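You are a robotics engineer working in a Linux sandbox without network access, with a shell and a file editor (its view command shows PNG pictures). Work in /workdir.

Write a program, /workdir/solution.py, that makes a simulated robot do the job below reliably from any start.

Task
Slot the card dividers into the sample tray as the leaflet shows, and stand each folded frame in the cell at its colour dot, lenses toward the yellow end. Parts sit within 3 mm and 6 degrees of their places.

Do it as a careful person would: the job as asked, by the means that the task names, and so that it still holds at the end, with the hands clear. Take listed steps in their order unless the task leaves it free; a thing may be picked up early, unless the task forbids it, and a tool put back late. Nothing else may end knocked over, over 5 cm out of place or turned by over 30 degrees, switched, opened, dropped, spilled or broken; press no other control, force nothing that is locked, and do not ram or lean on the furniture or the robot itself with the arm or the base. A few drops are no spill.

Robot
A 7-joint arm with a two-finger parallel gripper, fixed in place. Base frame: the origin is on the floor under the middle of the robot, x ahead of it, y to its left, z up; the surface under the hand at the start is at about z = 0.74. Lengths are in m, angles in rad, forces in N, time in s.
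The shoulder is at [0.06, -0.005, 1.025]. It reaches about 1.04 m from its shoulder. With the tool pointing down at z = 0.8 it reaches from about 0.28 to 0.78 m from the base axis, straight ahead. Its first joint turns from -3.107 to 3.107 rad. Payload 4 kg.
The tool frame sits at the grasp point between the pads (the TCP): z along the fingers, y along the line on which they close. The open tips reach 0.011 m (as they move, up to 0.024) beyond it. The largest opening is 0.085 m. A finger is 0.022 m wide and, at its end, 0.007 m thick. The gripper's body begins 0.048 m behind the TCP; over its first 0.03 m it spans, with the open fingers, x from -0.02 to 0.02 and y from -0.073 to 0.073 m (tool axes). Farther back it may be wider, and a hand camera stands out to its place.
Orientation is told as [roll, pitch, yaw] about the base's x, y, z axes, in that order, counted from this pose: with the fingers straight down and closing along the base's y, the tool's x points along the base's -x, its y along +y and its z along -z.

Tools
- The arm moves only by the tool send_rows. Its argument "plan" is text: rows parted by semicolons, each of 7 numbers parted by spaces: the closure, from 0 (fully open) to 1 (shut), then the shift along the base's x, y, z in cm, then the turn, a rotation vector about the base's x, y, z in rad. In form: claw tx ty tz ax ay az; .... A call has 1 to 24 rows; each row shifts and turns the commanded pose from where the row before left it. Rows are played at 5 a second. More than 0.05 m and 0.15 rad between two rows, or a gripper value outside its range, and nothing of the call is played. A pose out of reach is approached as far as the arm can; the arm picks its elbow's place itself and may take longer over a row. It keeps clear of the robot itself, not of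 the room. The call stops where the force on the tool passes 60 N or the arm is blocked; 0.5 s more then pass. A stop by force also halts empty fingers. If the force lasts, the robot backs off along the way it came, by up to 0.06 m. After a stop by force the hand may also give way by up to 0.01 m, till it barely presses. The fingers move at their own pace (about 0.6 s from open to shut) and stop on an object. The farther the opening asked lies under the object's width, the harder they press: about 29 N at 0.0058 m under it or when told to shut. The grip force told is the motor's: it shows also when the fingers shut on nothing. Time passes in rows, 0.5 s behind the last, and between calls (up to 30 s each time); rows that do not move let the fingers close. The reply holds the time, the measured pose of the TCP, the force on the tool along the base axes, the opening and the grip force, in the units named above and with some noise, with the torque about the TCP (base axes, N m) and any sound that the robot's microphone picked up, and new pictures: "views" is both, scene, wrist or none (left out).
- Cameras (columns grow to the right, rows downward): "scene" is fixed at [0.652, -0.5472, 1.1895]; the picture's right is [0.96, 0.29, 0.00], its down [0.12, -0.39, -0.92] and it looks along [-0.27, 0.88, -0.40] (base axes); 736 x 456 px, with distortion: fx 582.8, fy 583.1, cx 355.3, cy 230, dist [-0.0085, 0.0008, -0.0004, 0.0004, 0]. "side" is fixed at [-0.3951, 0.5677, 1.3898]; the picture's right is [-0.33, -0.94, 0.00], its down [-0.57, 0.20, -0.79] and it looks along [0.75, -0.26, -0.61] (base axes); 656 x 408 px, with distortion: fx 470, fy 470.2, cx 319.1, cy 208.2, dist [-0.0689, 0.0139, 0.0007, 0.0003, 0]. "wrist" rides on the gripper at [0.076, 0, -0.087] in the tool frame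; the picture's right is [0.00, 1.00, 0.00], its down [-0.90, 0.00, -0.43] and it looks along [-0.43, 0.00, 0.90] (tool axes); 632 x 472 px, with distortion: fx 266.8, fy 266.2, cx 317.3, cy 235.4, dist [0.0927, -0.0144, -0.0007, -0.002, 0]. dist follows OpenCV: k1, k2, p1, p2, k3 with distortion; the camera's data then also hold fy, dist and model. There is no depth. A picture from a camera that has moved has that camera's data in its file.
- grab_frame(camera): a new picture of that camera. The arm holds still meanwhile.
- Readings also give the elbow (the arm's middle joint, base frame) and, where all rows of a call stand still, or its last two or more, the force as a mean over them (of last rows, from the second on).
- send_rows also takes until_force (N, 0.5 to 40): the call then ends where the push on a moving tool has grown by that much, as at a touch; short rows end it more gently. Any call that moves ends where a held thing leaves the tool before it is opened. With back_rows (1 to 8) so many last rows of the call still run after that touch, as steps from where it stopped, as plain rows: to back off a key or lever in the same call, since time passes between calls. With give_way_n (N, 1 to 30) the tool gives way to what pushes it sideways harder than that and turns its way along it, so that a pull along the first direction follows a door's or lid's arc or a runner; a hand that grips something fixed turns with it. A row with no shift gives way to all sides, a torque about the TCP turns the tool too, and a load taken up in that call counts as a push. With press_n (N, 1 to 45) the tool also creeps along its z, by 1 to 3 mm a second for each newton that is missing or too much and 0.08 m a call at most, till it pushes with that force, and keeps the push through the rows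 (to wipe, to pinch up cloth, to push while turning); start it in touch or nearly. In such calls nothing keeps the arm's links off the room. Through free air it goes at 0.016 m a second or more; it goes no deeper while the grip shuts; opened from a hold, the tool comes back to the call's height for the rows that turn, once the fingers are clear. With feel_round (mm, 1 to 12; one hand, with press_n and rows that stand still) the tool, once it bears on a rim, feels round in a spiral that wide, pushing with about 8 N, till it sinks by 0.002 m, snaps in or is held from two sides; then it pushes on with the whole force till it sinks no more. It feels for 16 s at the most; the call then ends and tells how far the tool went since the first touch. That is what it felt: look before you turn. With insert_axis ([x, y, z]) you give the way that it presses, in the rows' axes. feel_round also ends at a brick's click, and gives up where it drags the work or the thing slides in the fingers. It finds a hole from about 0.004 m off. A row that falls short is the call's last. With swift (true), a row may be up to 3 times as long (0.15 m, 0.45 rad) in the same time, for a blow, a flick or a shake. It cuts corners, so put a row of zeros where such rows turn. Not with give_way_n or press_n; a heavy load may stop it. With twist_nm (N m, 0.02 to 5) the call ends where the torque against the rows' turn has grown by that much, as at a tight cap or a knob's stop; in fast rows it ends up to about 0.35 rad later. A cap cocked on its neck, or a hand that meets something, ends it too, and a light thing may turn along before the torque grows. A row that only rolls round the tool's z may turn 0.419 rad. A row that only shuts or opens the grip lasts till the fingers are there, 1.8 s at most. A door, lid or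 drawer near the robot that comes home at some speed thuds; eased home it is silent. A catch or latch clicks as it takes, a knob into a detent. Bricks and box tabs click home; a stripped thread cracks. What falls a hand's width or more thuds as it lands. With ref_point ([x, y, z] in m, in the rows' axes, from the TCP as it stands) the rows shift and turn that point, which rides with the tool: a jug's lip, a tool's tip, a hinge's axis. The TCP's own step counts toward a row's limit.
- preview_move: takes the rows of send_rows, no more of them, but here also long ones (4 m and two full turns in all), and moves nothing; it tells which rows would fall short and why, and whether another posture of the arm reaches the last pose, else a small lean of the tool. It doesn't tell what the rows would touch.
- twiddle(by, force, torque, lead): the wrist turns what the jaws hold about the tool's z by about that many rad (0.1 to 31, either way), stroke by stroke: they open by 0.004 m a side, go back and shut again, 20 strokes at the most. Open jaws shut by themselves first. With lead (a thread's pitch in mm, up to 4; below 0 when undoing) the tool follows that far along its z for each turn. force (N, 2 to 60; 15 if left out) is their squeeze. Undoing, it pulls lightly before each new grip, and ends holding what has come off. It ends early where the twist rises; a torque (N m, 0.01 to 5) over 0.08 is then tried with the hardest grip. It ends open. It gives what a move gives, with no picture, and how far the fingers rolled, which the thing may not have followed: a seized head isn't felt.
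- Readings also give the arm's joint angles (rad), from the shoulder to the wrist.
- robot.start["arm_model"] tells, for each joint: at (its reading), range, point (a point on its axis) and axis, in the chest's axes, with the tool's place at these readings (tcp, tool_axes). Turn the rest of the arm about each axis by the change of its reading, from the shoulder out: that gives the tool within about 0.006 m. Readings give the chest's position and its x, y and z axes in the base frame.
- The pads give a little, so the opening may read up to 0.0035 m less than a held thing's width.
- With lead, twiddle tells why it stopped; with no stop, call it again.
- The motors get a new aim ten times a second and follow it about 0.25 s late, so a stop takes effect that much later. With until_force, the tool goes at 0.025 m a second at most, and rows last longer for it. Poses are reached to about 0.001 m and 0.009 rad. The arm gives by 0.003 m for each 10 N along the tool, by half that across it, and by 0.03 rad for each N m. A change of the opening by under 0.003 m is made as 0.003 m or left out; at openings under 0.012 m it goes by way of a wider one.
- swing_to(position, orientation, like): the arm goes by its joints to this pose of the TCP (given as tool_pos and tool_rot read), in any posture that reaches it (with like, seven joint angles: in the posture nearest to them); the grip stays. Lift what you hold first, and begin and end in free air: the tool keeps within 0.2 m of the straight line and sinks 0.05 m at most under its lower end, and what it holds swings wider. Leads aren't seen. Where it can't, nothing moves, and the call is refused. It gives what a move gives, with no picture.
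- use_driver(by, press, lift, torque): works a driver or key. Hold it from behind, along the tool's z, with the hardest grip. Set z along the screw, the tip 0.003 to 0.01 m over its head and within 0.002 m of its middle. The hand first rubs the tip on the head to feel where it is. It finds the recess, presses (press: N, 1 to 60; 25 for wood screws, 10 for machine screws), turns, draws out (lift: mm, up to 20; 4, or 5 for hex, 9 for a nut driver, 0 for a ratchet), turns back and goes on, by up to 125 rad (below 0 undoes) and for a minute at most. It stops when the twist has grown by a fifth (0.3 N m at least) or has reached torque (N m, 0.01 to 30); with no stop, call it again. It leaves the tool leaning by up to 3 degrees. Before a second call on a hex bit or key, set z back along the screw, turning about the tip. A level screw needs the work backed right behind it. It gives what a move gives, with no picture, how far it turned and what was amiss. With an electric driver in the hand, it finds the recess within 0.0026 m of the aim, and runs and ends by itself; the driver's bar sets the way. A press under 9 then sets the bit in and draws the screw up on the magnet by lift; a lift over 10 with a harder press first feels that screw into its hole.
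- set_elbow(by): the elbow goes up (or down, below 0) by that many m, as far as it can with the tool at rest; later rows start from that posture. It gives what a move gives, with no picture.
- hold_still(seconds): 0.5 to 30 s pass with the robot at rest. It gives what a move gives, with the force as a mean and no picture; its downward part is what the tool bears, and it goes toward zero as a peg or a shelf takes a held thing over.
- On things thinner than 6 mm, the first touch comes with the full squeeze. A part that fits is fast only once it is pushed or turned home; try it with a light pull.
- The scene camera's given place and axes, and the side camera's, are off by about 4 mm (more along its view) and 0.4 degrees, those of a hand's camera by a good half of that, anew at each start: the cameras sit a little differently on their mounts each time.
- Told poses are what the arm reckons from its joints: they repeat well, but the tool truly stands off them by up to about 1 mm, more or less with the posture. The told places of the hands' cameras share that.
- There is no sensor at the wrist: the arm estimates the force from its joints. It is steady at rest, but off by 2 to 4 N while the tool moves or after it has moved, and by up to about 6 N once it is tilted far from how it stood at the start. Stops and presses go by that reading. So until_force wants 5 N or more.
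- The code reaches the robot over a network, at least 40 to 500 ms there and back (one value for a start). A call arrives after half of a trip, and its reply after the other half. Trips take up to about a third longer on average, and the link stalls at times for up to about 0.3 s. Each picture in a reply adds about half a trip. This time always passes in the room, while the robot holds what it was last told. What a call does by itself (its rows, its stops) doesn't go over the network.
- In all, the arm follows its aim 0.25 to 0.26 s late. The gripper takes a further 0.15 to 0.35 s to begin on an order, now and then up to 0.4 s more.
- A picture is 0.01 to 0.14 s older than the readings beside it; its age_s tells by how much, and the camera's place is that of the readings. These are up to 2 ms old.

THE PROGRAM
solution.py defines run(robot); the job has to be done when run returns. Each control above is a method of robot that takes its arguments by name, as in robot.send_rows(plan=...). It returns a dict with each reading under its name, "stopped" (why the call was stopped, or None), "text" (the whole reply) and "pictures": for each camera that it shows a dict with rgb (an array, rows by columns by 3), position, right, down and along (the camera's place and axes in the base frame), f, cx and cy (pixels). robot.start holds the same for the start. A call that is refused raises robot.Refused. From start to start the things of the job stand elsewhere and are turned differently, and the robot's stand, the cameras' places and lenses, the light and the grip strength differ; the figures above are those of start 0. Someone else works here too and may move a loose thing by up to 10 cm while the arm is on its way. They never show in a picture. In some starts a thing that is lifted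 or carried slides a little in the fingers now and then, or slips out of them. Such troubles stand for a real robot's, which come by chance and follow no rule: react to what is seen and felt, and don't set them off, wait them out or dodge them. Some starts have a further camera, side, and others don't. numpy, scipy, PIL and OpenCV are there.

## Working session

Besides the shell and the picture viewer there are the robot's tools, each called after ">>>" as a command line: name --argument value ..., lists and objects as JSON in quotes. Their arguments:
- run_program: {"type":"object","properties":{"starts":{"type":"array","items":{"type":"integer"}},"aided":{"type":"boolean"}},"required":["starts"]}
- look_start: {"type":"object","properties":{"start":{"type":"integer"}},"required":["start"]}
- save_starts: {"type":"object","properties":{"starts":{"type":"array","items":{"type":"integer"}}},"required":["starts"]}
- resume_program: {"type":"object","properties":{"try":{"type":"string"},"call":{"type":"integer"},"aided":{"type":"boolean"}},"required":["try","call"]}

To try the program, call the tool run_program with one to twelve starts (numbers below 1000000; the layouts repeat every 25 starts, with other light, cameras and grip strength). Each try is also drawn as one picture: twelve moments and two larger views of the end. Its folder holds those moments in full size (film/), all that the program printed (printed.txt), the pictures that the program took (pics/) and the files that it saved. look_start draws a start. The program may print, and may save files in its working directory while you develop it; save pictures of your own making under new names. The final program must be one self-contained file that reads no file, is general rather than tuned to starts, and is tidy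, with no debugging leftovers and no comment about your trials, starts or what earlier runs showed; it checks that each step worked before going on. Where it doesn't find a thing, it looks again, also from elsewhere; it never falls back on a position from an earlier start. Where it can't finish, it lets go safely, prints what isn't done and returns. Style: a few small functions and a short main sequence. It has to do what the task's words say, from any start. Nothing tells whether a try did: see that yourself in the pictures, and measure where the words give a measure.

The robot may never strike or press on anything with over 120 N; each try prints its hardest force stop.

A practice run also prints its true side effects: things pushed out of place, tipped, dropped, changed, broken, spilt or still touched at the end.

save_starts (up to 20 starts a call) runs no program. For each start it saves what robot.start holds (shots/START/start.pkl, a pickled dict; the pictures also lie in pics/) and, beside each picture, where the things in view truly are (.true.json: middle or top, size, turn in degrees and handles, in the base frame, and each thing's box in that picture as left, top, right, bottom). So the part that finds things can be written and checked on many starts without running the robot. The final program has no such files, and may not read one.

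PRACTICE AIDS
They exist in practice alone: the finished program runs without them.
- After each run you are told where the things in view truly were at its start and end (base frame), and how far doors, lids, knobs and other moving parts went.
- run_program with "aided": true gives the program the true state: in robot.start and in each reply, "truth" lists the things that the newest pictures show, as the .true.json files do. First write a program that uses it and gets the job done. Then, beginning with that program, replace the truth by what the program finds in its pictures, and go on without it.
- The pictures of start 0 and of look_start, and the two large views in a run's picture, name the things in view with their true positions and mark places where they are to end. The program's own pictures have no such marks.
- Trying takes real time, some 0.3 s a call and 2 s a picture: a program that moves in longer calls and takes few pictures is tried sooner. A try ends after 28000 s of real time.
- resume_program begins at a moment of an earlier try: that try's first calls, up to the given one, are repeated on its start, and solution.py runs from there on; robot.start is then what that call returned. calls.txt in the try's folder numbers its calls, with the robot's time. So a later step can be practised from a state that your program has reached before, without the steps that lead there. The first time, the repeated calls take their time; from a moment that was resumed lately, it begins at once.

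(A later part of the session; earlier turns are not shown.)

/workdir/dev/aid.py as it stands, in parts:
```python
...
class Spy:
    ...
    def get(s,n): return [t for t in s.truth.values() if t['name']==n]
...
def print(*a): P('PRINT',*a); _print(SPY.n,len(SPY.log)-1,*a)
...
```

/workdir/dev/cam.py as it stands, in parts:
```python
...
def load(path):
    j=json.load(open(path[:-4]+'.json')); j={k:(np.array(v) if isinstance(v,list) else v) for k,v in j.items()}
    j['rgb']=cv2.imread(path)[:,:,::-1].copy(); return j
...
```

>>> run_program --starts '[17,18,22,23,24,25,31,32]' --aided true

```text
start 17: the program ran to its end; ended at 677 s after 371 calls; force stops 0; side effects: none; picture: runs/020_start17/film.png
truly, at the start (base frame, m): sample tray middle [0.445, 0.345, 0.75], turned -35.0 degrees; long card divider middle [0.296, 0.177, 0.758], turned -53.0 degrees; long card divider middle [0.327, 0.2, 0.758], turned -53.0 degrees; short card divider middle [0.235, 0.645, 0.758], turned 34.0 degrees; short card divider middle [0.255, 0.615, 0.758], turned 34.0 degrees; short card divider middle [0.276, 0.585, 0.758], turned 34.0 degrees; short card divider middle [0.296, 0.555, 0.758], turned 34.0 degrees; short card divider middle [0.316, 0.526, 0.758], turned 34.0 degrees; sample frame middle [0.753, 0.131, 0.761], turned -137.0 degrees; sample frame middle [0.528, 0.069, 0.761], turned 62.0 degrees; sample frame middle [0.835, 0.103, 0.761], turned 36.0 degrees; sample frame middle [0.658, -0.137, 0.761], turned -90.0 degrees; sample frame middle [0.689, 0.216, 0.761], turned 58.0 degrees; sample frame middle [0.619, -0.025, 0.761], turned -160.0 degrees; left temple middle [0.513, 0.073, 0.766], turned to 8.0 degrees (shut 8.0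, open 90.0); right temple middle [0.525, 0.075, 0.766], turned to 0.0 degrees (shut 0.0, open 90.0)
truly, at the end (base frame, m): sample tray middle [0.445, 0.345, 0.75], turned -35.0 degrees; long card divider middle [0.494, 0.409, 0.758], turned 145.0 degrees; long card divider middle [0.408, 0.288, 0.758], turned 145.0 degrees; short card divider middle [0.37, 0.406, 0.758], turned 55.0 degrees; short card divider middle [0.411, 0.377, 0.758], turned 55.0 degrees; short card divider middle [0.451, 0.349, 0.758], turned 55.0 degrees; short card divider middle [0.492, 0.32, 0.758], turned 55.0 degrees; short card divider middle [0.532, 0.291, 0.758], turned 55.0 degrees; sample frame middle [0.345, 0.424, 0.765], turned -125.0 degrees; sample frame middle [0.386, 0.396, 0.765], turned -125.0 degrees; sample frame middle [0.425, 0.368, 0.765], turned -125.0 degrees; sample frame middle [0.466, 0.338, 0.765], turned -125.0 degrees; sample frame middle [0.506, 0.31, 0.765], turned -125.0 degrees; sample frame middle [0.546, 0.28, 0.765], turned -125.0 degrees; left temple middle [0.52, 0.304, 0.77], turned to 8.0 degrees (shut 8.0, open 90.0); right temple middle [0.508, 0.304, 0.77], turned to 0.0 degrees (shut 0.0, open 90.0)
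truly, parts that move: left temple turns from 8 (shut) to 90 (open) degrees: 8 at the start, 8 to 8 on the way, 8 at the end; right temple turns from 0 (shut) to 90 (open) degrees: 0 at the start, 0 to 0 on the way, 0 at the end
again ['short divider 1', 'short divider 2', 'short divider 2'] dots True pics 87 calls 371 time 677.2

start 18: the program ran to its end; ended at 2191 s after 1200 calls; force stops 0; side effects: none; picture: runs/020_start18/film.png
truly, at the start (base frame, m): sample tray middle [0.411, 0.42, 0.75], turned -48.0 degrees; long card divider middle [0.257, 0.292, 0.758], turned -47.0 degrees; long card divider middle [0.285, 0.318, 0.758], turned -47.0 degrees; short card divider middle [0.189, 0.718, 0.758], turned 24.0 degrees; short card divider middle [0.203, 0.685, 0.758], turned 24.0 degrees; short card divider middle [0.218, 0.652, 0.758], turned 24.0 degrees; short card divider middle [0.233, 0.619, 0.758], turned 24.0 degrees; short card divider middle [0.247, 0.586, 0.758], turned 24.0 degrees; sample frame middle [0.763, 0.312, 0.761], turned -149.0 degrees; sample frame middle [0.482, 0.109, 0.761], turned 32.0 degrees; sample frame middle [0.706, 0.19, 0.761], turned 124.0 degrees; sample frame middle [0.709, 0.057, 0.761], turned 4.0 degrees; sample frame middle [0.623, 0.299, 0.761], turned 27.0 degrees; sample frame middle [0.595, 0.116, 0.761], turned 22.0 degrees; steel test ball middle [0.089, 0.518, 0.752], turned -51.0 degrees; odds tin middle [0.089, 0.518, 0.749], turned -51.0 degrees
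truly, at the end (base frame, m): sample tray middle [0.411, 0.42, 0.75], turned -48.0 degrees; long card divider middle [0.454, 0.472, 0.754], turned 134.0 degrees; long card divider middle [0.393, 0.424, 0.754], turned 131.0 degrees; short card divider middle [0.456, 0.376, 0.759], turned 39.0 degrees; short card divider middle [0.462, 0.368, 0.757], turned 43.0 degrees; short card divider middle [0.429, 0.41, 0.754], turned 42.0 degrees; short card divider middle [0.397, 0.446, 0.757], turned 42.0 degrees; short card divider middle [0.364, 0.483, 0.76], turned 42.0 degrees; sample frame middle [0.781, 0.317, 0.761], turned -116.0 degrees; sample frame middle [0.473, 0.109, 0.761], turned 59.0 degrees; sample frame middle [0.709, 0.181, 0.761], turned 152.0 degrees; sample frame middle [0.708, 0.059, 0.761], turned 24.0 degrees; sample frame middle [0.621, 0.303, 0.761], turned 50.0 degrees; sample frame middle [0.496, 0.333, 0.768], turned -136.0 degrees; right temple middle [0.497, 0.327, 0.772], turned to 0.0 degrees (shut 0.0, open 90.0); left temple middle [0.509, 0.324, 0.771], turned to 8.0 degrees (shut 8.0, open 90.0)
truly, parts that move: left temple turns from 8 (shut) to 90 (open) degrees: 8 at the start, 8 to 8 on the way, 8 at the end; right temple turns from 0 (shut) to 90 (open) degrees: 0 at the start, 0 to 1.1 on the way, 0 at the end; left temple turns from 8 (shut) to 90 (open) degrees: 8 at the start, 8 to 8 on the way, 8 at the end; left temple turns from 8 (shut) to 90 (open) degrees: 8 at the start, 8 to 8 on the way, 8 at the end; left temple turns from 8 (shut) to 90 (open) degrees: 8 at the start, 8 to 8 on the way, 8 at the end; left temple turns from 8 (shut) to 90 (open) degrees: 8 at the start, 8 to 8 on the way, 8 at the end; left temple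 turns from 8 (shut) to 90 (open) degrees: 8 at the start, 8 to 8 on the way, 8 at the end; left temple turns from 8 (shut) to 90 (open) degrees: 8 at the start, 8 to 8 on the way, 8 at the end
h something was in the way
957 198 TROUBLE carry/set_down/touch something was in the way
982 202 TROUBLE carry/set_down/touch something was in the way
1008 206 TROUBLE carry/set_down/touch something was in the way
1036 210 TROUBLE carry/set_down/touch something was in the way
1061 214 TROUBLE carry/set_down/touch something was in the way
1086 218 TROUBLE carry/set_down/touch something was in the way
1111 222 TROUBLE carry/set_down/touch something was in the way
1136 226 TROUBLE carry/set_down/touch something was in the way
1162 230 TROUBLE carry/set_down/touch something was in the way
1187 234 TROUBLE carry/set_down/touch something was in the way
1200 236 Not done: long divider 1: no card shows in the holder's slot.
1200 236 Not done: long divider 2: the fingers missed it.
1200 236 Not done: short divider 4: no card shows in the holder's slot.
1200 236 Not done: short divider 5: the fingers missed it.
1200 236 Not done: black frame: something was in the way.
1200 236 Not done: red frame: something was in the way.
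1200 236 Not done: brown frame: something was in the way.
1200 236 Not done: blue frame: something was in the way.
1200 236 Not done: pink frame: something was in the way.
TILTED long card divider [0.454, 0.472, 0.754] 134.0 90 [0.744, 0.763]
TILTED long card divider [0.393, 0.424, 0.754] 131.0 90 [0.744, 0.764]
TILTED short card divider [0.456, 0.376, 0.759] 39.0 90 [0.753, 0.765]
TILTED short card divider [0.462, 0.368, 0.757] 43.0 90 [0.751, 0.763]
TILTED short card divider [0.429, 0.41, 0.754] 42.0 93 [0.752, 0.757]
TILTED short card divider [0.397, 0.446, 0.757] 42.0 93 [0.755, 0.759]
TILTED short card divider [0.364, 0.483, 0.76] 42.0 93 [0.758, 0.762]
again ['long divider 1', 'long divider 1', 'long divider 1', 'long divider 1', 'long divider 1', 'long divider 2', 'long divider 2', 'long divider 2', 'long divider 2', 'long divider 2', 'short divider 4', 'short divider 4', 'short divider 4', 'short divider 4', 'short divider 4', 'short divider 5', 'short divider 5', 'short divider 5', 'short divider 5', 'short divider 5', 'black frame', 'red frame', 'brown frame', 'blue frame', 'pink frame', 'green frame', 'black frame', 'red frame', 'brown frame', 'blue frame', 'pink frame', 'green frame', 'black frame', 'red frame', 'brown frame', 'blue frame', 'pink frame', 'black frame', 'red frame', 'brown frame', 'blue frame', 'pink frame', 'black frame', 'red frame', 'brown frame', 'blue frame', 'pink frame'] dots True pics 237 calls 1200 time 2191.4

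start 22: the program ran to its end; ended at 579 s after 347 calls; force stops 0; side effects: none; picture: runs/020_start22/film.png
truly, at the start (base frame, m): sample tray middle [0.395, 0.365, 0.75], turned -46.0 degrees; long card divider middle [0.217, 0.276, 0.758], turned -48.0 degrees; long card divider middle [0.245, 0.301, 0.758], turned -48.0 degrees; short card divider middle [0.111, 0.635, 0.758], turned 65.0 degrees; short card divider middle [0.143, 0.619, 0.758], turned 65.0 degrees; short card divider middle [0.176, 0.604, 0.758], turned 65.0 degrees; short card divider middle [0.209, 0.589, 0.758], turned 65.0 degrees; short card divider middle [0.241, 0.574, 0.758], turned 65.0 degrees; sample frame middle [0.608, 0.159, 0.761], turned 50.0 degrees; sample frame middle [0.426, 0.103, 0.761], turned -131.0 degrees; sample frame middle [0.775, 0.295, 0.761], turned 38.0 degrees; sample frame middle [0.705, 0.005, 0.761], turned 97.0 degrees; sample frame middle [0.599, 0.251, 0.761], turned 44.0 degrees; sample frame middle [0.529, 0.004, 0.761], turned 166.0 degrees; long divider holder middle [0.231, 0.289, 0.746], turned -48.0 degrees; left temple middle [0.587, 0.259, 0.766], turned to 8.0 degrees (shut 8.0, open 90.0)
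truly, at the end (base frame, m): sample tray middle [0.395, 0.365, 0.75], turned -46.0 degrees; long card divider middle [0.455, 0.419, 0.758], turned 134.0 degrees; long card divider middle [0.349, 0.316, 0.758], turned 134.0 degrees; short card divider middle [0.333, 0.439, 0.758], turned 44.0 degrees; short card divider middle [0.368, 0.403, 0.758], turned 44.0 degrees; short card divider middle [0.402, 0.367, 0.758], turned 44.0 degrees; short card divider middle [0.437, 0.332, 0.758], turned 44.0 degrees; short card divider middle [0.471, 0.297, 0.758], turned 44.0 degrees; sample frame middle [0.311, 0.462, 0.765], turned -135.0 degrees; sample frame middle [0.346, 0.425, 0.765], turned -136.0 degrees; sample frame middle [0.38, 0.391, 0.765], turned -135.0 degrees; sample frame middle [0.414, 0.354, 0.765], turned -135.0 degrees; sample frame middle [0.449, 0.319, 0.765], turned -135.0 degrees; sample frame middle [0.485, 0.283, 0.765], turned -135.0 degrees; left temple middle [0.462, 0.311, 0.77], turned to 8.0 degrees (shut 8.0, open 90.0); right temple middle [0.45, 0.313, 0.77], turned to 0.0 degrees (shut 0.0, open 90.0)
truly, parts that move: left temple turns from 8 (shut) to 90 (open) degrees: 8 at the start, 8 to 8 on the way, 8 at the end; right temple turns from 0 (shut) to 90 (open) degrees: 0 at the start, 0 to 0 on the way, 0 at the end; left temple turns from 8 (shut) to 90 (open) degrees: 8 at the start, 8 to 8 on the way, 8 at the end; left temple turns from 8 (shut) to 90 (open) degrees: 8 at the start, 8 to 8 on the way, 8 at the end
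again ['green frame'] dots True pics 79 calls 347 time 578.7

start 23: the program ran to its end; ended at 939 s after 497 calls; force stops 0; side effects: none; picture: runs/020_start23/film.png
truly, at the start (base frame, m): sample tray middle [0.455, 0.503, 0.75], turned -36.0 degrees; long card divider middle [0.281, 0.345, 0.758], turned -45.0 degrees; long card divider middle [0.308, 0.371, 0.758], turned -45.0 degrees; short card divider middle [0.141, 0.719, 0.758], turned 59.0 degrees; short card divider middle [0.172, 0.701, 0.758], turned 59.0 degrees; short card divider middle [0.203, 0.683, 0.758], turned 59.0 degrees; short card divider middle [0.234, 0.664, 0.758], turned 59.0 degrees; short card divider middle [0.264, 0.646, 0.758], turned 59.0 degrees; sample frame middle [0.802, 0.332, 0.761], turned -18.0 degrees; sample frame middle [0.487, 0.198, 0.761], turned -139.0 degrees; sample frame middle [0.803, 0.192, 0.761], turned 35.0 degrees; sample frame middle [0.641, 0.071, 0.761], turned -84.0 degrees; sample frame middle [0.62, 0.328, 0.761], turned 61.0 degrees; sample frame middle [0.517, 0.144, 0.761], turned -141.0 degrees; long divider holder middle [0.295, 0.358, 0.746], turned -45.0 degrees; steel test ball middle [0.094, 0.534, 0.752], turned -56.0 degrees
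truly, at the end (base frame, m): sample tray middle [0.456, 0.504, 0.75], turned -36.0 degrees; long card divider middle [0.418, 0.447, 0.758], turned 144.0 degrees; long card divider middle [0.506, 0.567, 0.758], turned 144.0 degrees; short card divider middle [0.382, 0.565, 0.758], turned 54.0 degrees; short card divider middle [0.422, 0.536, 0.758], turned 54.0 degrees; short card divider middle [0.462, 0.507, 0.758], turned 54.0 degrees; short card divider middle [0.502, 0.478, 0.758], turned 54.0 degrees; short card divider middle [0.542, 0.449, 0.758], turned 54.0 degrees; sample frame middle [0.235, 0.699, 0.774], turned -57.0 degrees; sample frame middle [0.397, 0.556, 0.765], turned -126.0 degrees; sample frame middle [0.438, 0.526, 0.765], turned -126.0 degrees; sample frame middle [0.477, 0.497, 0.765], turned -126.0 degrees; sample frame middle [0.517, 0.467, 0.765], turned -126.0 degrees; sample frame middle [0.557, 0.439, 0.765], turned -126.0 degrees; left temple middle [0.531, 0.461, 0.77], turned to 8.0 degrees (shut 8.0, open 90.0); right temple middle [0.519, 0.461, 0.77], turned to 0.0 degrees (shut 0.0, open 90.0)
truly, parts that move: right temple turns from 0 (shut) to 90 (open) degrees: 0 at the start, 0 to 0.6 on the way, 0 at the end; left temple turns from 8 (shut) to 90 (open) degrees: 8 at the start, 8 to 8 on the way, 8 at the end; right temple turns from 0 (shut) to 90 (open) degrees: 0 at the start, 0 to 0 on the way, 0 at the end; right temple turns from 0 (shut) to 90 (open) degrees: 0 at the start, 0 to 0 on the way, 0 at the end
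225 55 STAGE black frame
254 65 SEARCH take/locate 8 []
273 73 SEARCH take/locate 9 []
294 82 SEARCH take/locate 8 []
313 90 SEARCH take/locate 9 []
316 91 TROUBLE take it did not show where it was
450 120 SEARCH take/locate 4 []
470 129 SEARCH take/locate 3 []
470 129 TROUBLE take/locate the black frame was not found
473 130 TROUBLE take/locate the black frame was not found
476 131 TROUBLE take/locate the black frame was not found
479 132 TROUBLE take/locate the black frame was not found
482 133 TROUBLE take/locate the black frame was not found
497 139 Not done: black frame: the black frame was not found.
again ['short divider 2', 'short divider 2', 'black frame', 'black frame', 'black frame', 'black frame', 'black frame'] dots True pics 140 calls 497 time 938.9

start 24: the program ran to its end; ended at 622 s after 369 calls; force stops 0; side effects: none; picture: runs/020_start24/film.png
truly, at the start (base frame, m): sample tray middle [0.396, 0.455, 0.75], turned -58.0 degrees; long card divider middle [0.295, 0.244, 0.758], turned -38.0 degrees; long card divider middle [0.319, 0.273, 0.758], turned -38.0 degrees; short card divider middle [0.168, 0.743, 0.758], turned 53.0 degrees; short card divider middle [0.196, 0.722, 0.758], turned 53.0 degrees; short card divider middle [0.225, 0.7, 0.758], turned 53.0 degrees; short card divider middle [0.254, 0.679, 0.758], turned 53.0 degrees; short card divider middle [0.283, 0.657, 0.758], turned 53.0 degrees; sample frame middle [0.617, 0.338, 0.761], turned -136.0 degrees; sample frame middle [0.49, 0.174, 0.761], turned -133.0 degrees; sample frame middle [0.689, 0.169, 0.761], turned 129.0 degrees; sample frame middle [0.657, 0.009, 0.761], turned 59.0 degrees; sample frame middle [0.63, 0.29, 0.761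], turned 42.0 degrees; sample frame middle [0.56, 0.114, 0.761], turned -148.0 degrees; right temple middle [0.491, 0.167, 0.766], turned to 0.0 degrees (shut 0.0, open 90.0); left temple middle [0.503, 0.166, 0.766], turned to 8.0 degrees (shut 8.0, open 90.0)
truly, at the end (base frame, m): sample tray middle [0.396, 0.455, 0.75], turned -58.0 degrees; long card divider middle [0.466, 0.495, 0.758], turned -58.0 degrees; long card divider middle [0.34, 0.417, 0.758], turned -58.0 degrees; short card divider middle [0.455, 0.372, 0.758], turned 32.0 degrees; short card divider middle [0.429, 0.414, 0.758], turned 32.0 degrees; short card divider middle [0.403, 0.456, 0.758], turned 32.0 degrees; short card divider middle [0.377, 0.498, 0.758], turned 32.0 degrees; short card divider middle [0.351, 0.54, 0.758], turned 32.0 degrees; sample frame middle [0.335, 0.568, 0.765], turned -148.0 degrees; sample frame middle [0.361, 0.526, 0.765], turned -148.0 degrees; sample frame middle [0.386, 0.483, 0.765], turned -148.0 degrees; sample frame middle [0.414, 0.441, 0.765], turned -148.0 degrees; sample frame middle [0.439, 0.399, 0.765], turned -147.0 degrees; sample frame middle [0.465, 0.357, 0.765], turned -148.0 degrees; left temple middle [0.475, 0.346, 0.77], turned to 8.0 degrees (shut 8.0, open 90.0); right temple middle [0.464, 0.351, 0.77], turned to 0.0 degrees (shut 0.0, open 90.0)
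truly, parts that move: right temple turns from 0 (shut) to 90 (open) degrees: 0 at the start, 0 to 0 on the way, 0 at the end; left temple turns from 8 (shut) to 90 (open) degrees: 8 at the start, 8 to 8 on the way, 8 at the end; left temple turns from 8 (shut) to 90 (open) degrees: 8 at the start, 8 to 8 on the way, 8 at the end; left temple turns from 8 (shut) to 90 (open) degrees: 8 at the start, 8 to 8 on the way, 8 at the end; left temple turns from 8 (shut) to 90 (open) degrees: 8 at the start, 8 to 8 on the way, 8 at the end
again ['long divider 1', 'short divider 5'] dots True pics 84 calls 369 time 622.1

start 25: the program ran to its end; ended at 505 s after 318 calls; force stops 0; side effects: none; picture: runs/020_start25/film.png
truly, at the start (base frame, m): sample tray middle [0.417, 0.396, 0.75], turned -42.0 degrees; long card divider middle [0.225, 0.283, 0.758], turned -41.0 degrees; long card divider middle [0.25, 0.312, 0.758], turned -41.0 degrees; short card divider middle [0.122, 0.648, 0.758], turned 45.0 degrees; short card divider middle [0.147, 0.623, 0.758], turned 45.0 degrees; short card divider middle [0.173, 0.597, 0.758], turned 45.0 degrees; short card divider middle [0.198, 0.572, 0.758], turned 45.0 degrees; short card divider middle [0.224, 0.547, 0.758], turned 45.0 degrees; sample frame middle [0.668, 0.261, 0.761], turned -145.0 degrees; sample frame middle [0.433, 0.104, 0.761], turned -148.0 degrees; sample frame middle [0.694, 0.167, 0.761], turned -138.0 degrees; sample frame middle [0.611, -0.003, 0.761], turned -158.0 degrees; sample frame middle [0.534, 0.228, 0.761], turned 52.0 degrees; sample frame middle [0.558, 0.125, 0.761], turned -142.0 degrees; long divider holder middle [0.237, 0.297, 0.746], turned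 -41.0 degrees; left temple middle [0.52, 0.235, 0.766], turned to 8.0 degrees (shut 8.0, open 90.0)
truly, at the end (base frame, m): sample tray middle [0.417, 0.396, 0.75], turned -42.0 degrees; long card divider middle [0.473, 0.454, 0.758], turned 138.0 degrees; long card divider middle [0.373, 0.344, 0.758], turned 138.0 degrees; short card divider middle [0.35, 0.465, 0.758], turned 48.0 degrees; short card divider middle [0.387, 0.432, 0.758], turned 48.0 degrees; short card divider middle [0.423, 0.399, 0.758], turned 48.0 degrees; short card divider middle [0.46, 0.365, 0.758], turned 48.0 degrees; short card divider middle [0.496, 0.332, 0.758], turned 48.0 degrees; sample frame middle [0.327, 0.488, 0.765], turned -132.0 degrees; sample frame middle [0.364, 0.455, 0.765], turned -132.0 degrees; sample frame middle [0.4, 0.42, 0.765], turned -133.0 degrees; sample frame middle [0.436, 0.387, 0.765], turned -132.0 degrees; sample frame middle [0.473, 0.354, 0.765], turned -132.0 degrees; sample frame middle [0.51, 0.32, 0.765], turned -133.0 degrees; left temple middle [0.486, 0.346, 0.77], turned to 8.0 degrees (shut 8.0, open 90.0); right temple middle [0.474, 0.348, 0.77], turned to 0.0 degrees (shut 0.0, open 90.0)
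truly, parts that move: left temple turns from 8 (shut) to 90 (open) degrees: 8 at the start, 8 to 8 on the way, 8 at the end; right temple turns from 0 (shut) to 90 (open) degrees: 0 at the start, 0 to 0 on the way, 0 at the end
again [] dots True pics 78 calls 318 time 505.4

start 31: the program ran to its end; ended at 1053 s after 512 calls; force stops 0; side effects: none; picture: runs/020_start31/film.png
truly, at the start (base frame, m): sample tray middle [0.447, 0.312, 0.75], turned -43.0 degrees; long card divider middle [0.278, 0.175, 0.758], turned -40.0 degrees; long card divider middle [0.302, 0.203, 0.758], turned -40.0 degrees; short card divider middle [0.176, 0.561, 0.758], turned 54.0 degrees; short card divider middle [0.205, 0.54, 0.758], turned 54.0 degrees; short card divider middle [0.235, 0.519, 0.758], turned 54.0 degrees; short card divider middle [0.264, 0.498, 0.758], turned 54.0 degrees; short card divider middle [0.293, 0.477, 0.758], turned 54.0 degrees; sample frame middle [0.619, 0.082, 0.761], turned -133.0 degrees; sample frame middle [0.517, 0.103, 0.761], turned 37.0 degrees; sample frame middle [0.915, 0.128, 0.761], turned -33.0 degrees; sample frame middle [0.71, -0.034, 0.761], turned -113.0 degrees; sample frame middle [0.678, 0.227, 0.761], turned 24.0 degrees; sample frame middle [0.671, 0.032, 0.761], turned 39.0 degrees; leaflet middle [0.543, 0.534, 0.873], turned -47.0 degrees; left temple middle [0.505, 0.114, 0.766], turned to 8.0 degrees (shut 8.0, open 90.0)
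truly, at the end (base frame, m): sample tray middle [0.447, 0.313, 0.75], turned -43.0 degrees; long card divider middle [0.504, 0.37, 0.758], turned -43.0 degrees; long card divider middle [0.403, 0.261, 0.758], turned -43.0 degrees; short card divider middle [0.49, 0.281, 0.758], turned 47.0 degrees; short card divider middle [0.454, 0.316, 0.758], turned 47.0 degrees; short card divider middle [0.245, 0.511, 0.754], turned 55.0 degrees; short card divider middle [0.418, 0.349, 0.758], turned 47.0 degrees; short card divider middle [0.381, 0.382, 0.758], turned 47.0 degrees; sample frame middle [0.359, 0.404, 0.765], turned -133.0 degrees; sample frame middle [0.395, 0.371, 0.765], turned -132.0 degrees; sample frame middle [0.432, 0.34, 0.764], turned -132.0 degrees; sample frame middle [0.468, 0.303, 0.765], turned -132.0 degrees; sample frame middle [0.503, 0.27, 0.765], turned -132.0 degrees; sample frame middle [0.54, 0.236, 0.765], turned -132.0 degrees; left temple middle [0.516, 0.263, 0.77], turned to 8.0 degrees (shut 8.0, open 90.0); right temple middle [0.504, 0.264, 0.77], turned to 0.0 degrees (shut 0.0, open 90.0)
truly, parts that move: left temple turns from 8 (shut) to 90 (open) degrees: 8 at the start, 8 to 8 on the way, 8 at the end; right temple turns from 0 (shut) to 90 (open) degrees: 0 at the start, 0 to 0.1 on the way, 0 at the end; left temple turns from 8 (shut) to 90 (open) degrees: 8 at the start, 8 to 8 on the way, 8 at the end; left temple turns from 8 (shut) to 90 (open) degrees: 8 at the start, 8 to 8 on the way, 8 at the end; left temple turns from 8 (shut) to 90 (open) degrees: 8 at the start, 8 to 8 on the way, 8 at the end; left temple turns from 8 (shut) to 90 (open) degrees: 8 at the start, 8 to 8 on the way, 8 at the end; left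 temple turns from 8 (shut) to 90 (open) degrees: 8 at the start, 8 to 8 on the way, 8 at the end; left temple turns from 8 (shut) to 90 (open) degrees: 8 at the start, 8 to 8 on the way, 8 at the end
21 8 SEARCH get_ready/locate 8 []
116 34 TROUBLE take/pinch/lift it slipped out of the fingers
163 48 TROUBLE take no card shows in the holder's slot
174 52 TROUBLE take no card shows in the holder's slot
185 56 TROUBLE take no card shows in the holder's slot
197 60 TROUBLE take no card shows in the holder's slot
209 64 TROUBLE take no card shows in the holder's slot
221 68 TROUBLE take no card shows in the holder's slot
388 102 SEARCH take/locate 3 []
407 110 SEARCH take/locate 4 []
426 118 SEARCH take/locate 3 []
426 118 TROUBLE take/locate the brown frame was not found
448 127 SEARCH take/locate 3 []
467 135 SEARCH take/locate 4 []
486 143 SEARCH take/locate 3 []
486 143 TROUBLE take/locate the brown frame was not found
490 144 TROUBLE take/locate the brown frame was not found
493 145 TROUBLE take/locate the brown frame was not found
496 146 TROUBLE take/locate the brown frame was not found
512 152 Not done: short divider 5: no card shows in the holder's slot.
512 152 Not done: brown frame: the brown frame was not found.
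TILTED short card divider [0.245, 0.511, 0.754] 55.0 90 [0.753, 0.755]
TILTED sample frame [0.432, 0.34, 0.764] -132.0 42 [0.744, 0.784]
again ['short divider 3', 'short divider 5', 'short divider 5', 'short divider 5', 'short divider 5', 'short divider 5', 'brown frame', 'brown frame', 'brown frame', 'brown frame', 'brown frame'] dots True pics 153 calls 512 time 1052.7

start 32: the program ran to its end; ended at 814 s after 470 calls; force stops 0; side effects: none; picture: runs/020_start32/film.png
truly, at the start (base frame, m): sample tray middle [0.416, 0.39, 0.75], turned -65.0 degrees; long card divider middle [0.26, 0.203, 0.758], turned -38.0 degrees; long card divider middle [0.284, 0.233, 0.758], turned -38.0 degrees; short card divider middle [0.194, 0.705, 0.758], turned 38.0 degrees; short card divider middle [0.216, 0.676, 0.758], turned 38.0 degrees; short card divider middle [0.238, 0.648, 0.758], turned 38.0 degrees; short card divider middle [0.26, 0.619, 0.758], turned 38.0 degrees; short card divider middle [0.282, 0.591, 0.758], turned 38.0 degrees; sample frame middle [0.731, 0.243, 0.761], turned -162.0 degrees; sample frame middle [0.434, 0.092, 0.761], turned -130.0 degrees; sample frame middle [0.81, 0.202, 0.761], turned -126.0 degrees; sample frame middle [0.61, 0.002, 0.761], turned -116.0 degrees; sample frame middle [0.543, 0.205, 0.761], turned 42.0 degrees; sample frame middle [0.501, 0.041, 0.761], turned -150.0 degrees; steel test ball middle [0.106, 0.415, 0.752], turned -73.0 degrees; odds tin middle [0.106, 0.415, 0.749], turned -73.0 degrees
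truly, at the end (base frame, m): sample tray middle [0.417, 0.39, 0.75], turned -65.0 degrees; long card divider middle [0.492, 0.42, 0.758], turned -65.0 degrees; long card divider middle [0.357, 0.358, 0.758], turned -65.0 degrees; short card divider middle [0.445, 0.344, 0.758], turned 25.0 degrees; short card divider middle [0.424, 0.389, 0.758], turned 25.0 degrees; short card divider middle [0.403, 0.434, 0.758], turned 25.0 degrees; short card divider middle [0.383, 0.479, 0.758], turned 25.0 degrees; short card divider middle [0.465, 0.299, 0.758], turned 25.0 degrees; sample frame middle [0.37, 0.508, 0.765], turned -155.0 degrees; sample frame middle [0.39, 0.463, 0.765], turned -155.0 degrees; sample frame middle [0.411, 0.418, 0.765], turned -155.0 degrees; sample frame middle [0.431, 0.372, 0.765], turned -155.0 degrees; sample frame middle [0.452, 0.327, 0.765], turned -155.0 degrees; sample frame middle [0.222, 0.568, 0.76], turned 169.0 degrees; left temple middle [0.462, 0.315, 0.77], turned to 8.0 degrees (shut 8.0, open 90.0); right temple middle [0.451, 0.321, 0.77], turned to 0.0 degrees (shut 0.0, open 90.0)
truly, parts that move: right temple turns from 0 (shut) to 90 (open) degrees: 0 at the start, 0 to 0.1 on the way, 0 at the end; left temple turns from 8 (shut) to 90 (open) degrees: 8 at the start, 8 to 8 on the way, 8 at the end; left temple turns from 8 (shut) to 90 (open) degrees: 8 at the start, 8 to 8 on the way, 8 at the end; left temple turns from 8 (shut) to 90 (open) degrees: 8 at the start, 8 to 8 on the way, 8 at the end; right temple turns from 0 (shut) to 90 (open) degrees: 0 at the start, 0 to 0 on the way, 0 at the end; right temple turns from 0 (shut) to 90 (open) degrees: 0.1 at the start, 0.1 to 0.1 on the way, 0.1 at the end
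82 24 TROUBLE take/pinch/lift it slipped out of the fingers
314 72 TROUBLE carry/visit/travel it slipped out of the fingers
336 82 SEARCH take/locate 5 ['green', 'black']
347 84 STAGE green frame
349 84 TROUBLE stage/travel it slipped out of the fingers
371 94 SEARCH take/locate 3 []
390 102 SEARCH take/locate 4 []
409 110 SEARCH take/locate 3 []
409 110 TROUBLE take/locate the green frame was not found
430 119 SEARCH take/locate 3 []
449 127 SEARCH take/locate 4 []
449 127 TROUBLE take/locate the green frame was not found
453 128 TROUBLE take/locate the green frame was not found
456 129 TROUBLE take/locate the green frame was not found
470 135 Not done: green frame: the green frame was not found.
TILTED sample frame [0.222, 0.568, 0.76] 169.0 90 [0.753, 0.766]
again ['short divider 1', 'green frame', 'green frame', 'green frame', 'green frame', 'green frame'] dots True pics 136 calls 470 time 814.4
```

```bash
cd /workdir; head -60 runs/020_start18/log.txt | cut -c1-220
```

```text
22 8 SPOT {'tray': [415, 424, 740, 0, 0, -48], 'long holder': [269, 307, 740, 0, 0, 133], 'short holder': [215, 653, 740, 0, 0, -155], 'black': [761, 315, 740, 0, 0, -148], 'red': [481, 112, 740, 0, 0, 32], 'brown': [705
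28 11 get_ready tray 1.00 0.99 615 d [ 0.09  0.01  0.14 -0.04  0.01  0.01] true 1.1 1.6 -0.1 yaw 0.3 tilt 0
28 11 get_ready tray 0.98 0.96 634 d [-0.06  0.06 -0.11 -0.01 -0.01  0.01] true 1.2 1.6 0.2 yaw 0.3 tilt 0
28 11 get_ready tray 0.99 0.97 733 d [-0.05 -0.01 -0.01 -0.05 -0.    0.  ] true 1.2 1.6 0.1 yaw 0.4 tilt 0
28 11 SPOT {'tray': [416, 421, 740, 0, 0, -48], 'long holder': [269, 305, 740, 0, 0, 133], 'short holder': [216, 651, 740, 0, 0, -155], 'black': [761, 312, 740, 0, 0, -148], 'red': [480, 110, 740, 0, 0, 32], 'brown': [70
30 12 get_ready/visit tray 0.95 0.88 448 d [-0.11  0.6   0.1  -0.1  -0.    0.06] true 1.3 1.0 -0.1 yaw 0.3 tilt 0
30 12 get_ready/visit tray 0.95 0.88 448 d [-0.11  0.59  0.11 -0.1  -0.    0.06] true 1.3 1.0 -0.1 yaw 0.3 tilt 0
30 12 MOVE long divider 1
33 13 take/visit lhold 1.00 1.00 113 d [-0.37 -0.44  0.13 -0.   -0.01 -0.04] true -0.6 -0.3 -0.1 yaw -0.0 tilt 0
33 13 take/visit lhold 1.00 1.00 113 d [-0.37 -0.44  0.13 -0.   -0.01 -0.04] true -0.6 -0.3 -0.1 yaw -0.0 tilt 0
35 14 take lcard 0.94 1.00 193 d [ 0.12 -0.17  0.07  0.    0.01 -0.  ] true 0.4 0.3 -0.1 yaw -0.0 tilt 0
37 14 take/pinch/grip/open_to z 40.0 F [0.1, -3.9, -0.3] w 2.4 None 
41 15 insert/visit tray 0.97 0.91 422 d [-0.42 -0.62  0.53 -0.14  0.04 -0.02] true 1.7 1.7 -0.5 yaw 0.3 tilt 0
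41 15 insert/visit tray 0.97 0.91 422 d [-0.42 -0.62  0.53 -0.14  0.04 -0.02] true 1.7 1.7 -0.5 yaw 0.3 tilt 0
41 15 insert lcard 0.97 1.00 59 d [ 0.14  1.03  0.01 -0.01  0.    0.06] true -0.3 -0.8 -0.2 yaw -0.3 tilt 0
42 15 insert z 63.9 F [0.4, -2.9, -1.4] w 0.0 stopped in row 3: the held thing left the tool; the commanded pose is now the measured one 
42 15 PRINT TROUBLE insert it slipped out of the fingers
45 16 is_home/is_home/inspect/visit tray 0.89 0.80 349 d [ 0.35  0.24  0.4  -0.11  0.    0.  ] true 1.4 1.4 -0.4 yaw 0.3 tilt 0
45 16 is_home/is_home/inspect/visit tray 0.89 0.79 348 d [ 0.34  0.25  0.4  -0.11  0.    0.  ] true 1.4 1.4 -0.4 yaw 0.3 tilt 0
45 16 is_home/is_home/inspect lcard 0.04 0.33 20 d [-1.   -0.17 -0.43 -0.13  0.24  0.1 ] true 13.3 23.9 0.5 yaw 0.2 tilt 3
45 16 is_home/is_home/inspect lcard 0.05 0.20 22 d [-2.7   0.87 -5.19 -1.26  0.83  0.19] true 14.7 22.9 -2.2 yaw 0.2 tilt 3
45 16 is_home/is_home/inspect lcard 0.02 0.60 10 d [ 0.59 -0.42 -0.84 -0.06 -0.33 -0.04] true 12.0 24.2 -6.1 yaw 0.3 tilt 3
45 16 is_home/is_home/inspect lcard 0.04 0.20 20 d [-2.63  0.96 -7.62 -1.    0.39  0.22] true 15.0 22.9 -6.9 yaw 0.1 tilt 3
45 16 HOME long divider 1 False
45 16 MOVE long divider 1
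48 17 take/visit lhold 1.00 1.00 128 d [ 0.07 -0.07  0.3   0.01 -0.02  0.01] true -0.6 -0.2 -0.3 yaw -0.0 tilt 0
48 17 take/visit lhold 1.00 1.00 128 d [ 0.07 -0.07  0.31  0.01 -0.02  0.  ] true -0.6 -0.2 -0.3 yaw -0.0 tilt 0
50 18 take lcard 0.85 1.00 174 d [ 0.34  0.09  0.07 -0.    0.01  0.04] true 0.4 0.2 -0.1 yaw -0.1 tilt 0
52 18 take/pinch/grip/open_to z 40.0 F [1.1, -4.5, 0.3] w 2.4 None 
55 18 insert/visit/travel z 111.2 F [1.2, -3.7, -1.6] w 0.0 stopped in row 7: the held thing left the tool; the commanded pose is now the measured one 
55 18 PRINT TROUBLE insert/visit/travel it slipped out of the fingers
58 19 is_home/is_home/inspect/visit tray 0.90 0.81 351 d [ 0.33 -0.17  0.43 -0.1   0.01  0.02] true 1.0 1.6 -0.4 yaw 0.3 tilt 0
58 19 is_home/is_home/inspect/visit tray 0.90 0.81 351 d [ 0.32 -0.16  0.44 -0.1   0.01  0.02] true 1.0 1.6 -0.4 yaw 0.3 tilt 0
58 19 is_home/is_home/inspect lcard 0.04 0.33 20 d [-0.98 -0.08  0.06  0.23  0.11  0.09] true 13.6 23.7 -0.1 yaw 0.2 tilt 3
58 19 is_home/is_home/inspect lcard 0.04 0.20 19 d [-2.45  0.95 -2.45 -0.72  0.    0.21] true 14.7 22.7 -5.4 yaw 0.1 tilt 3
58 19 is_home/is_home/inspect lcard 0.03 0.60 13 d [ 0.57 -0.42  0.24 -0.31  0.17 -0.03] true 12.4 24.1 -6.9 yaw 0.3 tilt 3
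58 19 is_home/is_home/inspect lcard 0.03 0.20 14 d [-2.16  0.81 -4.16 -0.92 -0.86  0.21] true 14.7 22.9 -10.7 yaw 0.1 tilt 3
58 19 HOME long divider 1 False
58 19 MOVE long divider 1
61 20 take/visit lhold 1.00 1.00 124 d [-0.    0.1   0.22 -0.   -0.01 -0.09] true -0.6 -0.3 -0.2 yaw 0.0 tilt 0
61 20 take/visit lhold 1.00 1.00 123 d [-0.    0.09  0.22 -0.   -0.01 -0.09] true -0.6 -0.3 -0.2 yaw 0.0 tilt 0
63 21 take lcard 0.49 0.33 102 d [ 0.01  2.6   0.   -0.01  0.   -0.12] true -4.3 184.9 0.0 yaw -0.8 tilt 90
65 22 take/inspect/visit lhold 1.00 1.00 144 d [ 0.14  0.06  0.62 -0.04 -0.    0.06] true -0.8 -0.3 -0.6 yaw -0.0 tilt 0
65 22 take/inspect/visit lhold 1.00 1.00 143 d [ 0.14  0.06  0.62 -0.04 -0.    0.06] true -0.8 -0.3 -0.6 yaw -0.0 tilt 0
65 22 take/inspect lcard 0.43 0.20 141 d [ 0.07  0.89  4.51 -0.13 -0.02  0.01] true -3.7 186.7 -4.1 yaw -1.0 tilt 90
65 22 take/inspect lcard 0.44 0.20 142 d [-0.64  0.65 -3.25 -0.32  2.98 -0.03] true -3.2 187.0 -3.2 yaw -1.0 tilt 90
65 22 take/inspect lcard 0.44 0.20 142 d [ 0.74  0.63 -3.28 -0.34 -3.01  0.04] true -4.1 187.0 -3.1 yaw -1.1 tilt 90
65 22 take/inspect lcard 0.00 0.20 0 d [0. 0. 0. 0. 0. 0.] true -3.6 187.6 -15.0 yaw -1.0 tilt 90
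65 22 PRINT TROUBLE take no card shows in the holder's slot
68 23 is_home/is_home/inspect/visit tray 0.92 0.80 409 d [-0.23  0.18  0.71 -0.22 -0.    0.02] true 1.3 1.4 -0.7 yaw 0.3 tilt 0
68 23 is_home/is_home/inspect/visit tray 0.92 0.80 409 d [-0.24  0.18  0.71 -0.22 -0.    0.03] true 1.3 1.4 -0.7 yaw 0.3 tilt 0
68 23 is_home/is_home/inspect lcard 0.07 0.33 23 d [-2.5   1.09 -2.69 -0.37  0.49  0.23] true 14.9 22.6 3.0 yaw 0.0 tilt 3
68 23 is_home/is_home/inspect lcard 0.04 0.20 19 d [-2.45  0.93 -3.25 -0.58  0.62  0.2 ] true 14.5 22.9 -4.5 yaw 0.1 tilt 3
68 23 is_home/is_home/inspect lcard 0.05 0.60 21 d [ 0.36 -0.21  2.24 -0.03  0.98 -0.04] true 12.5 24.0 -8.9 yaw 0.3 tilt 3
68 23 is_home/is_home/inspect lcard 0.06 0.20 26 d [-2.53  1.04 -7.23 -0.32  0.46  0.23] true 15.0 22.7 -7.5 yaw 0.0 tilt 3
68 23 HOME long divider 1 False
68 23 MOVE long divider 1
71 24 take/visit lhold 1.00 1.00 126 d [-0.2  -0.02  0.15  0.   -0.01 -0.03] true -0.6 -0.3 -0.2 yaw 0.0 tilt 0
71 24 take/visit lhold 1.00 1.00 126 d [-0.2  -0.02  0.15  0.   -0.01 -0.03] true -0.6 -0.3 -0.2 yaw 0.0 tilt 0
73 25 take lcard 0.49 0.33 101 d [ 0.48  2.98  0.   -0.01  0.   -0.06] true -4.5 146.6 0.0 yaw -0.9 tilt 90
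```

```bash
cd /workdir/dev; cat > slips.py <<'EOF'
import pickle,glob,sys,os
for d in sorted(glob.glob('/workdir/runs/0[12]*')):
    if not os.path.exists(d+'/log.pkl'): continue
    if len(sys.argv)>1 and not any(a in d for a in sys.argv[1:]): continue
    M=pickle.load(open(d+'/log.pkl','rb')).get('moves',[]); t0=None; n=0; out=[]; gf=[]
    for k,tag,r in M:
        if tag.endswith('grip/open_to') and r['grip_width']>.001: t0=r['time_s']; n+=1; w=r['grip_width']; gf.append(r['grasp_force'])
        elif tag.endswith('open_to'): t0=None
        elif t0 and (r['grip_width']<.001 or 'left the tool' in str(r['stopped'])):
            out.append('grasp#%d w%.0f call %d %s +%.1fs z%.0f'%(n,w*1000,k,tag,r['time_s']-t0,1000*(r['tool_pos'][2]-.74))); t0=None
    print(os.path.basename(d),'grasps',n,'F %.0f'%(sum(gf)/max(1,len(gf))),out)
EOF
python3 slips.py 010_ 011_ 012_ 020_
```

```text
010_start1 grasps 13 F 24 []
010_start19 grasps 2 F 21 []
010_start2 grasps 13 F 23 []
010_start20 grasps 13 F 26 ['grasp#6 w2 call 139 insert_card/insert_card/visit/travel +2.6s z120']
010_start3 grasps 13 F 39 []
010_start6 grasps 0 F 0 []
011_start10 grasps 14 F 41 []
011_start11 grasps 13 F 38 []
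011_start12 grasps 13 F 22 []
011_start13 grasps 12 F 20 []
011_start14 grasps 13 F 32 ['grasp#2 w2 call 58 insert_card/insert_card/visit/travel +9.2s z120']
011_start19 grasps 13 F 18 []
011_start4 grasps 13 F 34 []
011_start5 grasps 13 F 42 []
011_start6 grasps 16 F 21 ['grasp#9 w2 call 195 take_card/lift +1.5s z90']
011_start7 grasps 13 F 24 ['grasp#11 w24 call 240 place_frame/take_frame/lift +1.7s z109']
011_start8 grasps 13 F 21 []
011_start9 grasps 13 F 20 ['grasp#1 w2 call 36 take_card/lift +1.2s z90']
012_start15 grasps 15 F 32 []
012_start16 grasps 14 F 24 []
012_start19 grasps 15 F 24 []
012_start21 grasps 14 F 35 []
020_start17 grasps 16 F 19 []
020_start18 grasps 48 F 26 ['grasp#1 w2 call 42 insert +10.3s z64', 'grasp#2 w2 call 55 insert/visit/travel +8.2s z111', 'grasp#13 w4 call 353 take/pinch/lift +1.1s z64']
020_start22 grasps 14 F 30 []
020_start23 grasps 15 F 36 []
020_start24 grasps 15 F 17 []
020_start25 grasps 13 F 35 []
020_start31 grasps 13 F 41 ['grasp#5 w2 call 116 take/pinch/lift +1.2s z90']
020_start32 grasps 15 F 22 ['grasp#3 w2 call 82 take/pinch/lift +0.9s z90', 'grasp#14 w24 call 314 carry/visit/travel +2.6s z120', 'grasp#15 w60 call 349 stage/travel +9.2s z119']
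```

View /workdir/runs/020_start18/film.png

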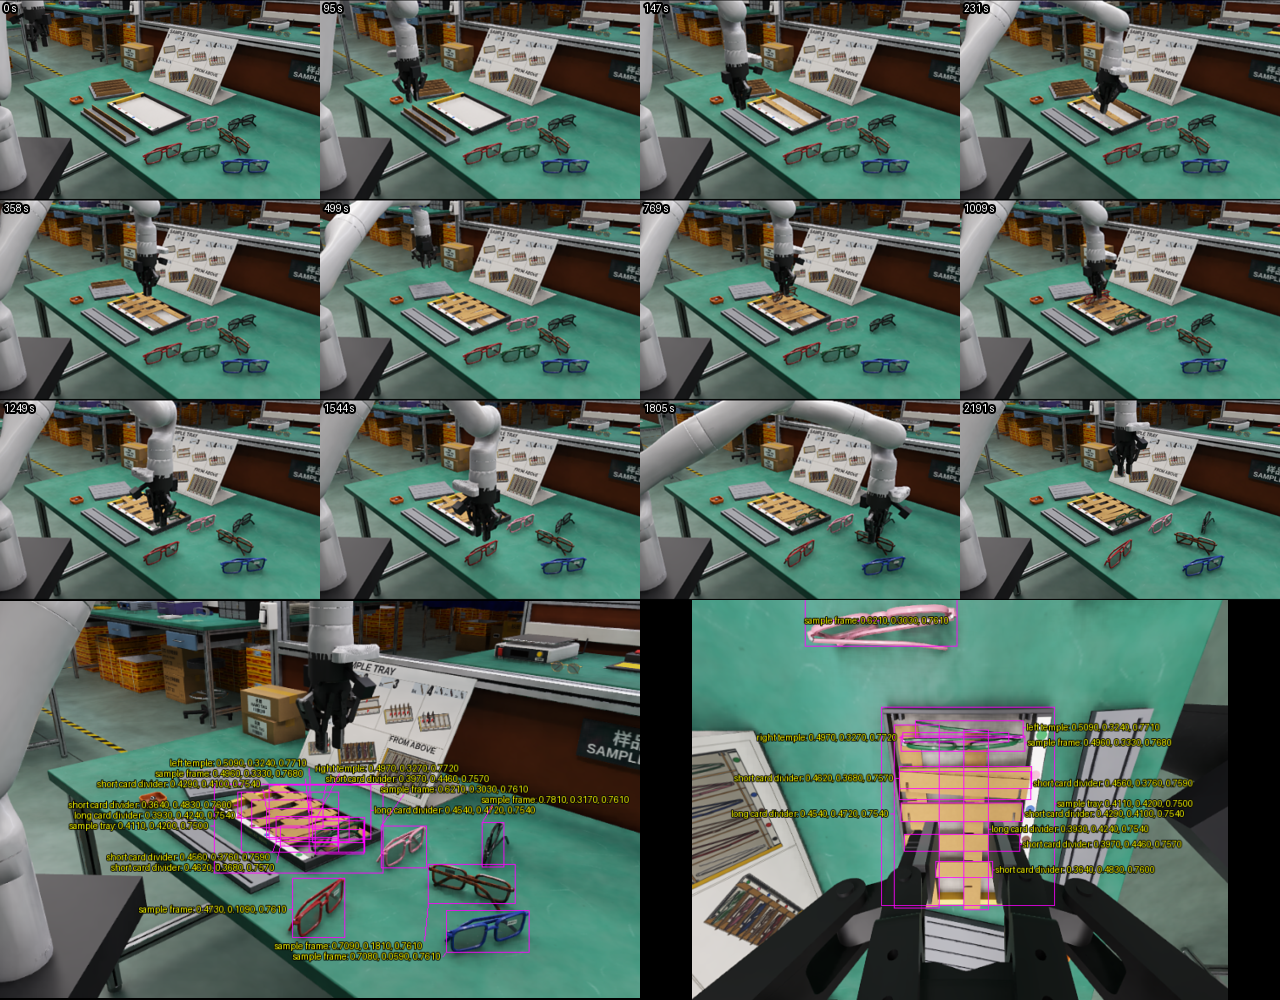

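```bash
cd /workdir; grep -n "MOVE black" runs/020_start23/log.txt | head -2; awk '$1>=215 && $1<=320' runs/020_start23/log.txt | cut -c1-420
```

```text
173:213 53 MOVE black frame
269:432 112 MOVE black frame
216 54 take black 0.94 0.97 276 d [ 0.82 -0.96  0.24 -0.05  0.   -0.41] true -0.4 0.3 -0.2 yaw 0.4 tilt 0
222 54 take/pinch/touch z 45.8 F [1.0, -0.1, -0.7] w 32.8 None 
223 54 take/pinch/grip/open_to z 47.3 F [0.0, -1.7, 1.9] w 26.4 None 
225 55 take/in_hand black 0.35 0.27 126 d [-14.04  -1.64   5.74   1.89   4.81   5.98] true 14.6 4.0 -4.6 yaw 3.5 tilt 20
225 55 take/in_hand black 0.35 0.17 133 d [ 4.58  3.8  -6.37  4.09  3.86  4.83] true -5.8 -3.8 6.8 yaw 4.6 tilt 20
225 55 take/in_hand black 0.38 0.20 146 d [16.11  0.03 -9.37 -2.17  9.53  4.81] true -18.5 -4.6 8.1 yaw 3.9 tilt 20
225 55 PRINT STAGE black frame
228 56 stage/in_hand black 0.28 0.25 77 d [10.5   6.41 -5.73 -5.19 -9.12 -0.8 ] true -9.8 -2.9 6.8 yaw 11.9 tilt 19
228 56 stage/in_hand black 0.33 0.25 129 d [-9.98 -0.25 -3.24 -0.99 -2.58  2.74] true 9.7 -0.9 2.9 yaw 7.3 tilt 19
228 56 stage/in_hand black 0.26 0.45 102 d [12.53 -0.87 -4.49 -2.52 -5.85  3.22] true -12.5 -4.1 7.0 yaw 6.8 tilt 19
233 56 stage/set_down/touch z 59.2 F [1.1, -2.1, 2.5] w 24.0 None 
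237 57 take black 0.21 0.35 75 d [-4.43  7.51 -0.1  -0.02  0.    4.05] true 2.7 3.3 0.1 yaw 5.6 tilt 0
237 57 take black 0.12 0.13 23 d [-3.67 -0.06 -7.86  0.03  0.7   0.04] true 1.8 -6.5 -8.8 yaw -0.0 tilt 0
254 65 SPOT {'tray': [462, 507, 740, 0, 0, -36], 'long holder': [294, 357, 740, 0, 0, -45], 'short holder': [202, 683, 740, 0, 0, 59], 'red': [486, 199, 740, 0, 0, -138], 'brown': [802, 192, 740, 0, 0, 34], 'pink': [619, 328, 740, 0, 0, 60], 'blue': [641, 71, 740, 0, 0, -84], 'green': [516, 145, 740, 0, 0, -140]}
254 65 PRINT SEARCH take/locate 8 []
273 73 SPOT {'tray': [462, 507, 740, 0, 0, -36], 'long holder': [294, 357, 740, 0, 0, -45], 'short holder': [202, 682, 740, 0, 0, 59], 'red': [486, 198, 740, 0, 0, -138], 'brown': [802, 192, 740, 0, 0, 34], 'pink': [620, 328, 740, 0, 0, 60], 'blue': [640, 70, 740, 0, 0, -84], 'black': [721, -249, 740, 0, 0, 10], 'green': [516, 144, 740, 0, 0, -140]}
273 73 PRINT SEARCH take/locate 9 []
276 74 take black 0.02 0.18 10 d [-11.28  29.21  -0.01  -0.     0.   -28.63] true -153.5 258.2 0.0 yaw -65.6 tilt 0
276 74 take black 0.05 0.19 12 d [ 1.52  0.01 18.47 -0.02 24.15  0.01] true 122.9 -6.5 -332.4 yaw 0.0 tilt 0
294 82 SPOT {'tray': [462, 507, 740, 0, 0, -36], 'long holder': [294, 357, 740, 0, 0, -45], 'short holder': [202, 683, 740, 0, 0, -120], 'red': [486, 199, 740, 0, 0, -138], 'brown': [802, 193, 740, 0, 0, 35], 'pink': [619, 328, 740, 0, 0, 60], 'blue': [641, 71, 740, 0, 0, -84], 'green': [516, 145, 740, 0, 0, -140]}
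294 82 PRINT SEARCH take/locate 8 []
313 90 SPOT {'tray': [462, 507, 740, 0, 0, -36], 'long holder': [294, 357, 740, 0, 0, -45], 'short holder': [202, 682, 740, 0, 0, -120], 'red': [486, 198, 740, 0, 0, -138], 'brown': [802, 192, 740, 0, 0, 34], 'pink': [620, 329, 740, 0, 0, 60], 'blue': [640, 70, 740, 0, 0, -84], 'black': [722, -249, 740, 0, 0, 10], 'green': [516, 144, 740, 0, 0, -140]}
313 90 PRINT SEARCH take/locate 9 []
316 91 take black 0.04 0.11 15 d [-11.67  29.2   -0.01  -0.     0.   -25.86] true -141.4 265.5 0.0 yaw -68.3 tilt 0
316 91 take black 0.05 0.18 12 d [-0.96  0.02 14.43 -0.02 23.21  0.01] true 117.5 -6.5 -330.3 yaw 0.0 tilt 0
316 91 PRINT TROUBLE take it did not show where it was
320 92 is_home/is_home/visit tray 0.80 0.61 189 d [ 0.82 -0.07  0.08 -0.05  0.02  0.04] true -0.1 0.4 -0.1 yaw 0.2 tilt 0
320 92 is_home/is_home/visit tray 0.76 0.53 179 d [ 0.4   0.39  0.11 -0.06  0.    0.28] true 0.4 -0.1 -0.1 yaw -0.1 tilt 0
320 92 is_home/is_home black 0.14 0.23 55 d [-2.56  5.37 -0.04  0.    0.    4.82] true -32.1 -169.2 9.0 yaw 64.3 tilt 0
320 92 HOME black frame False
320 92 MOVE red frame
```

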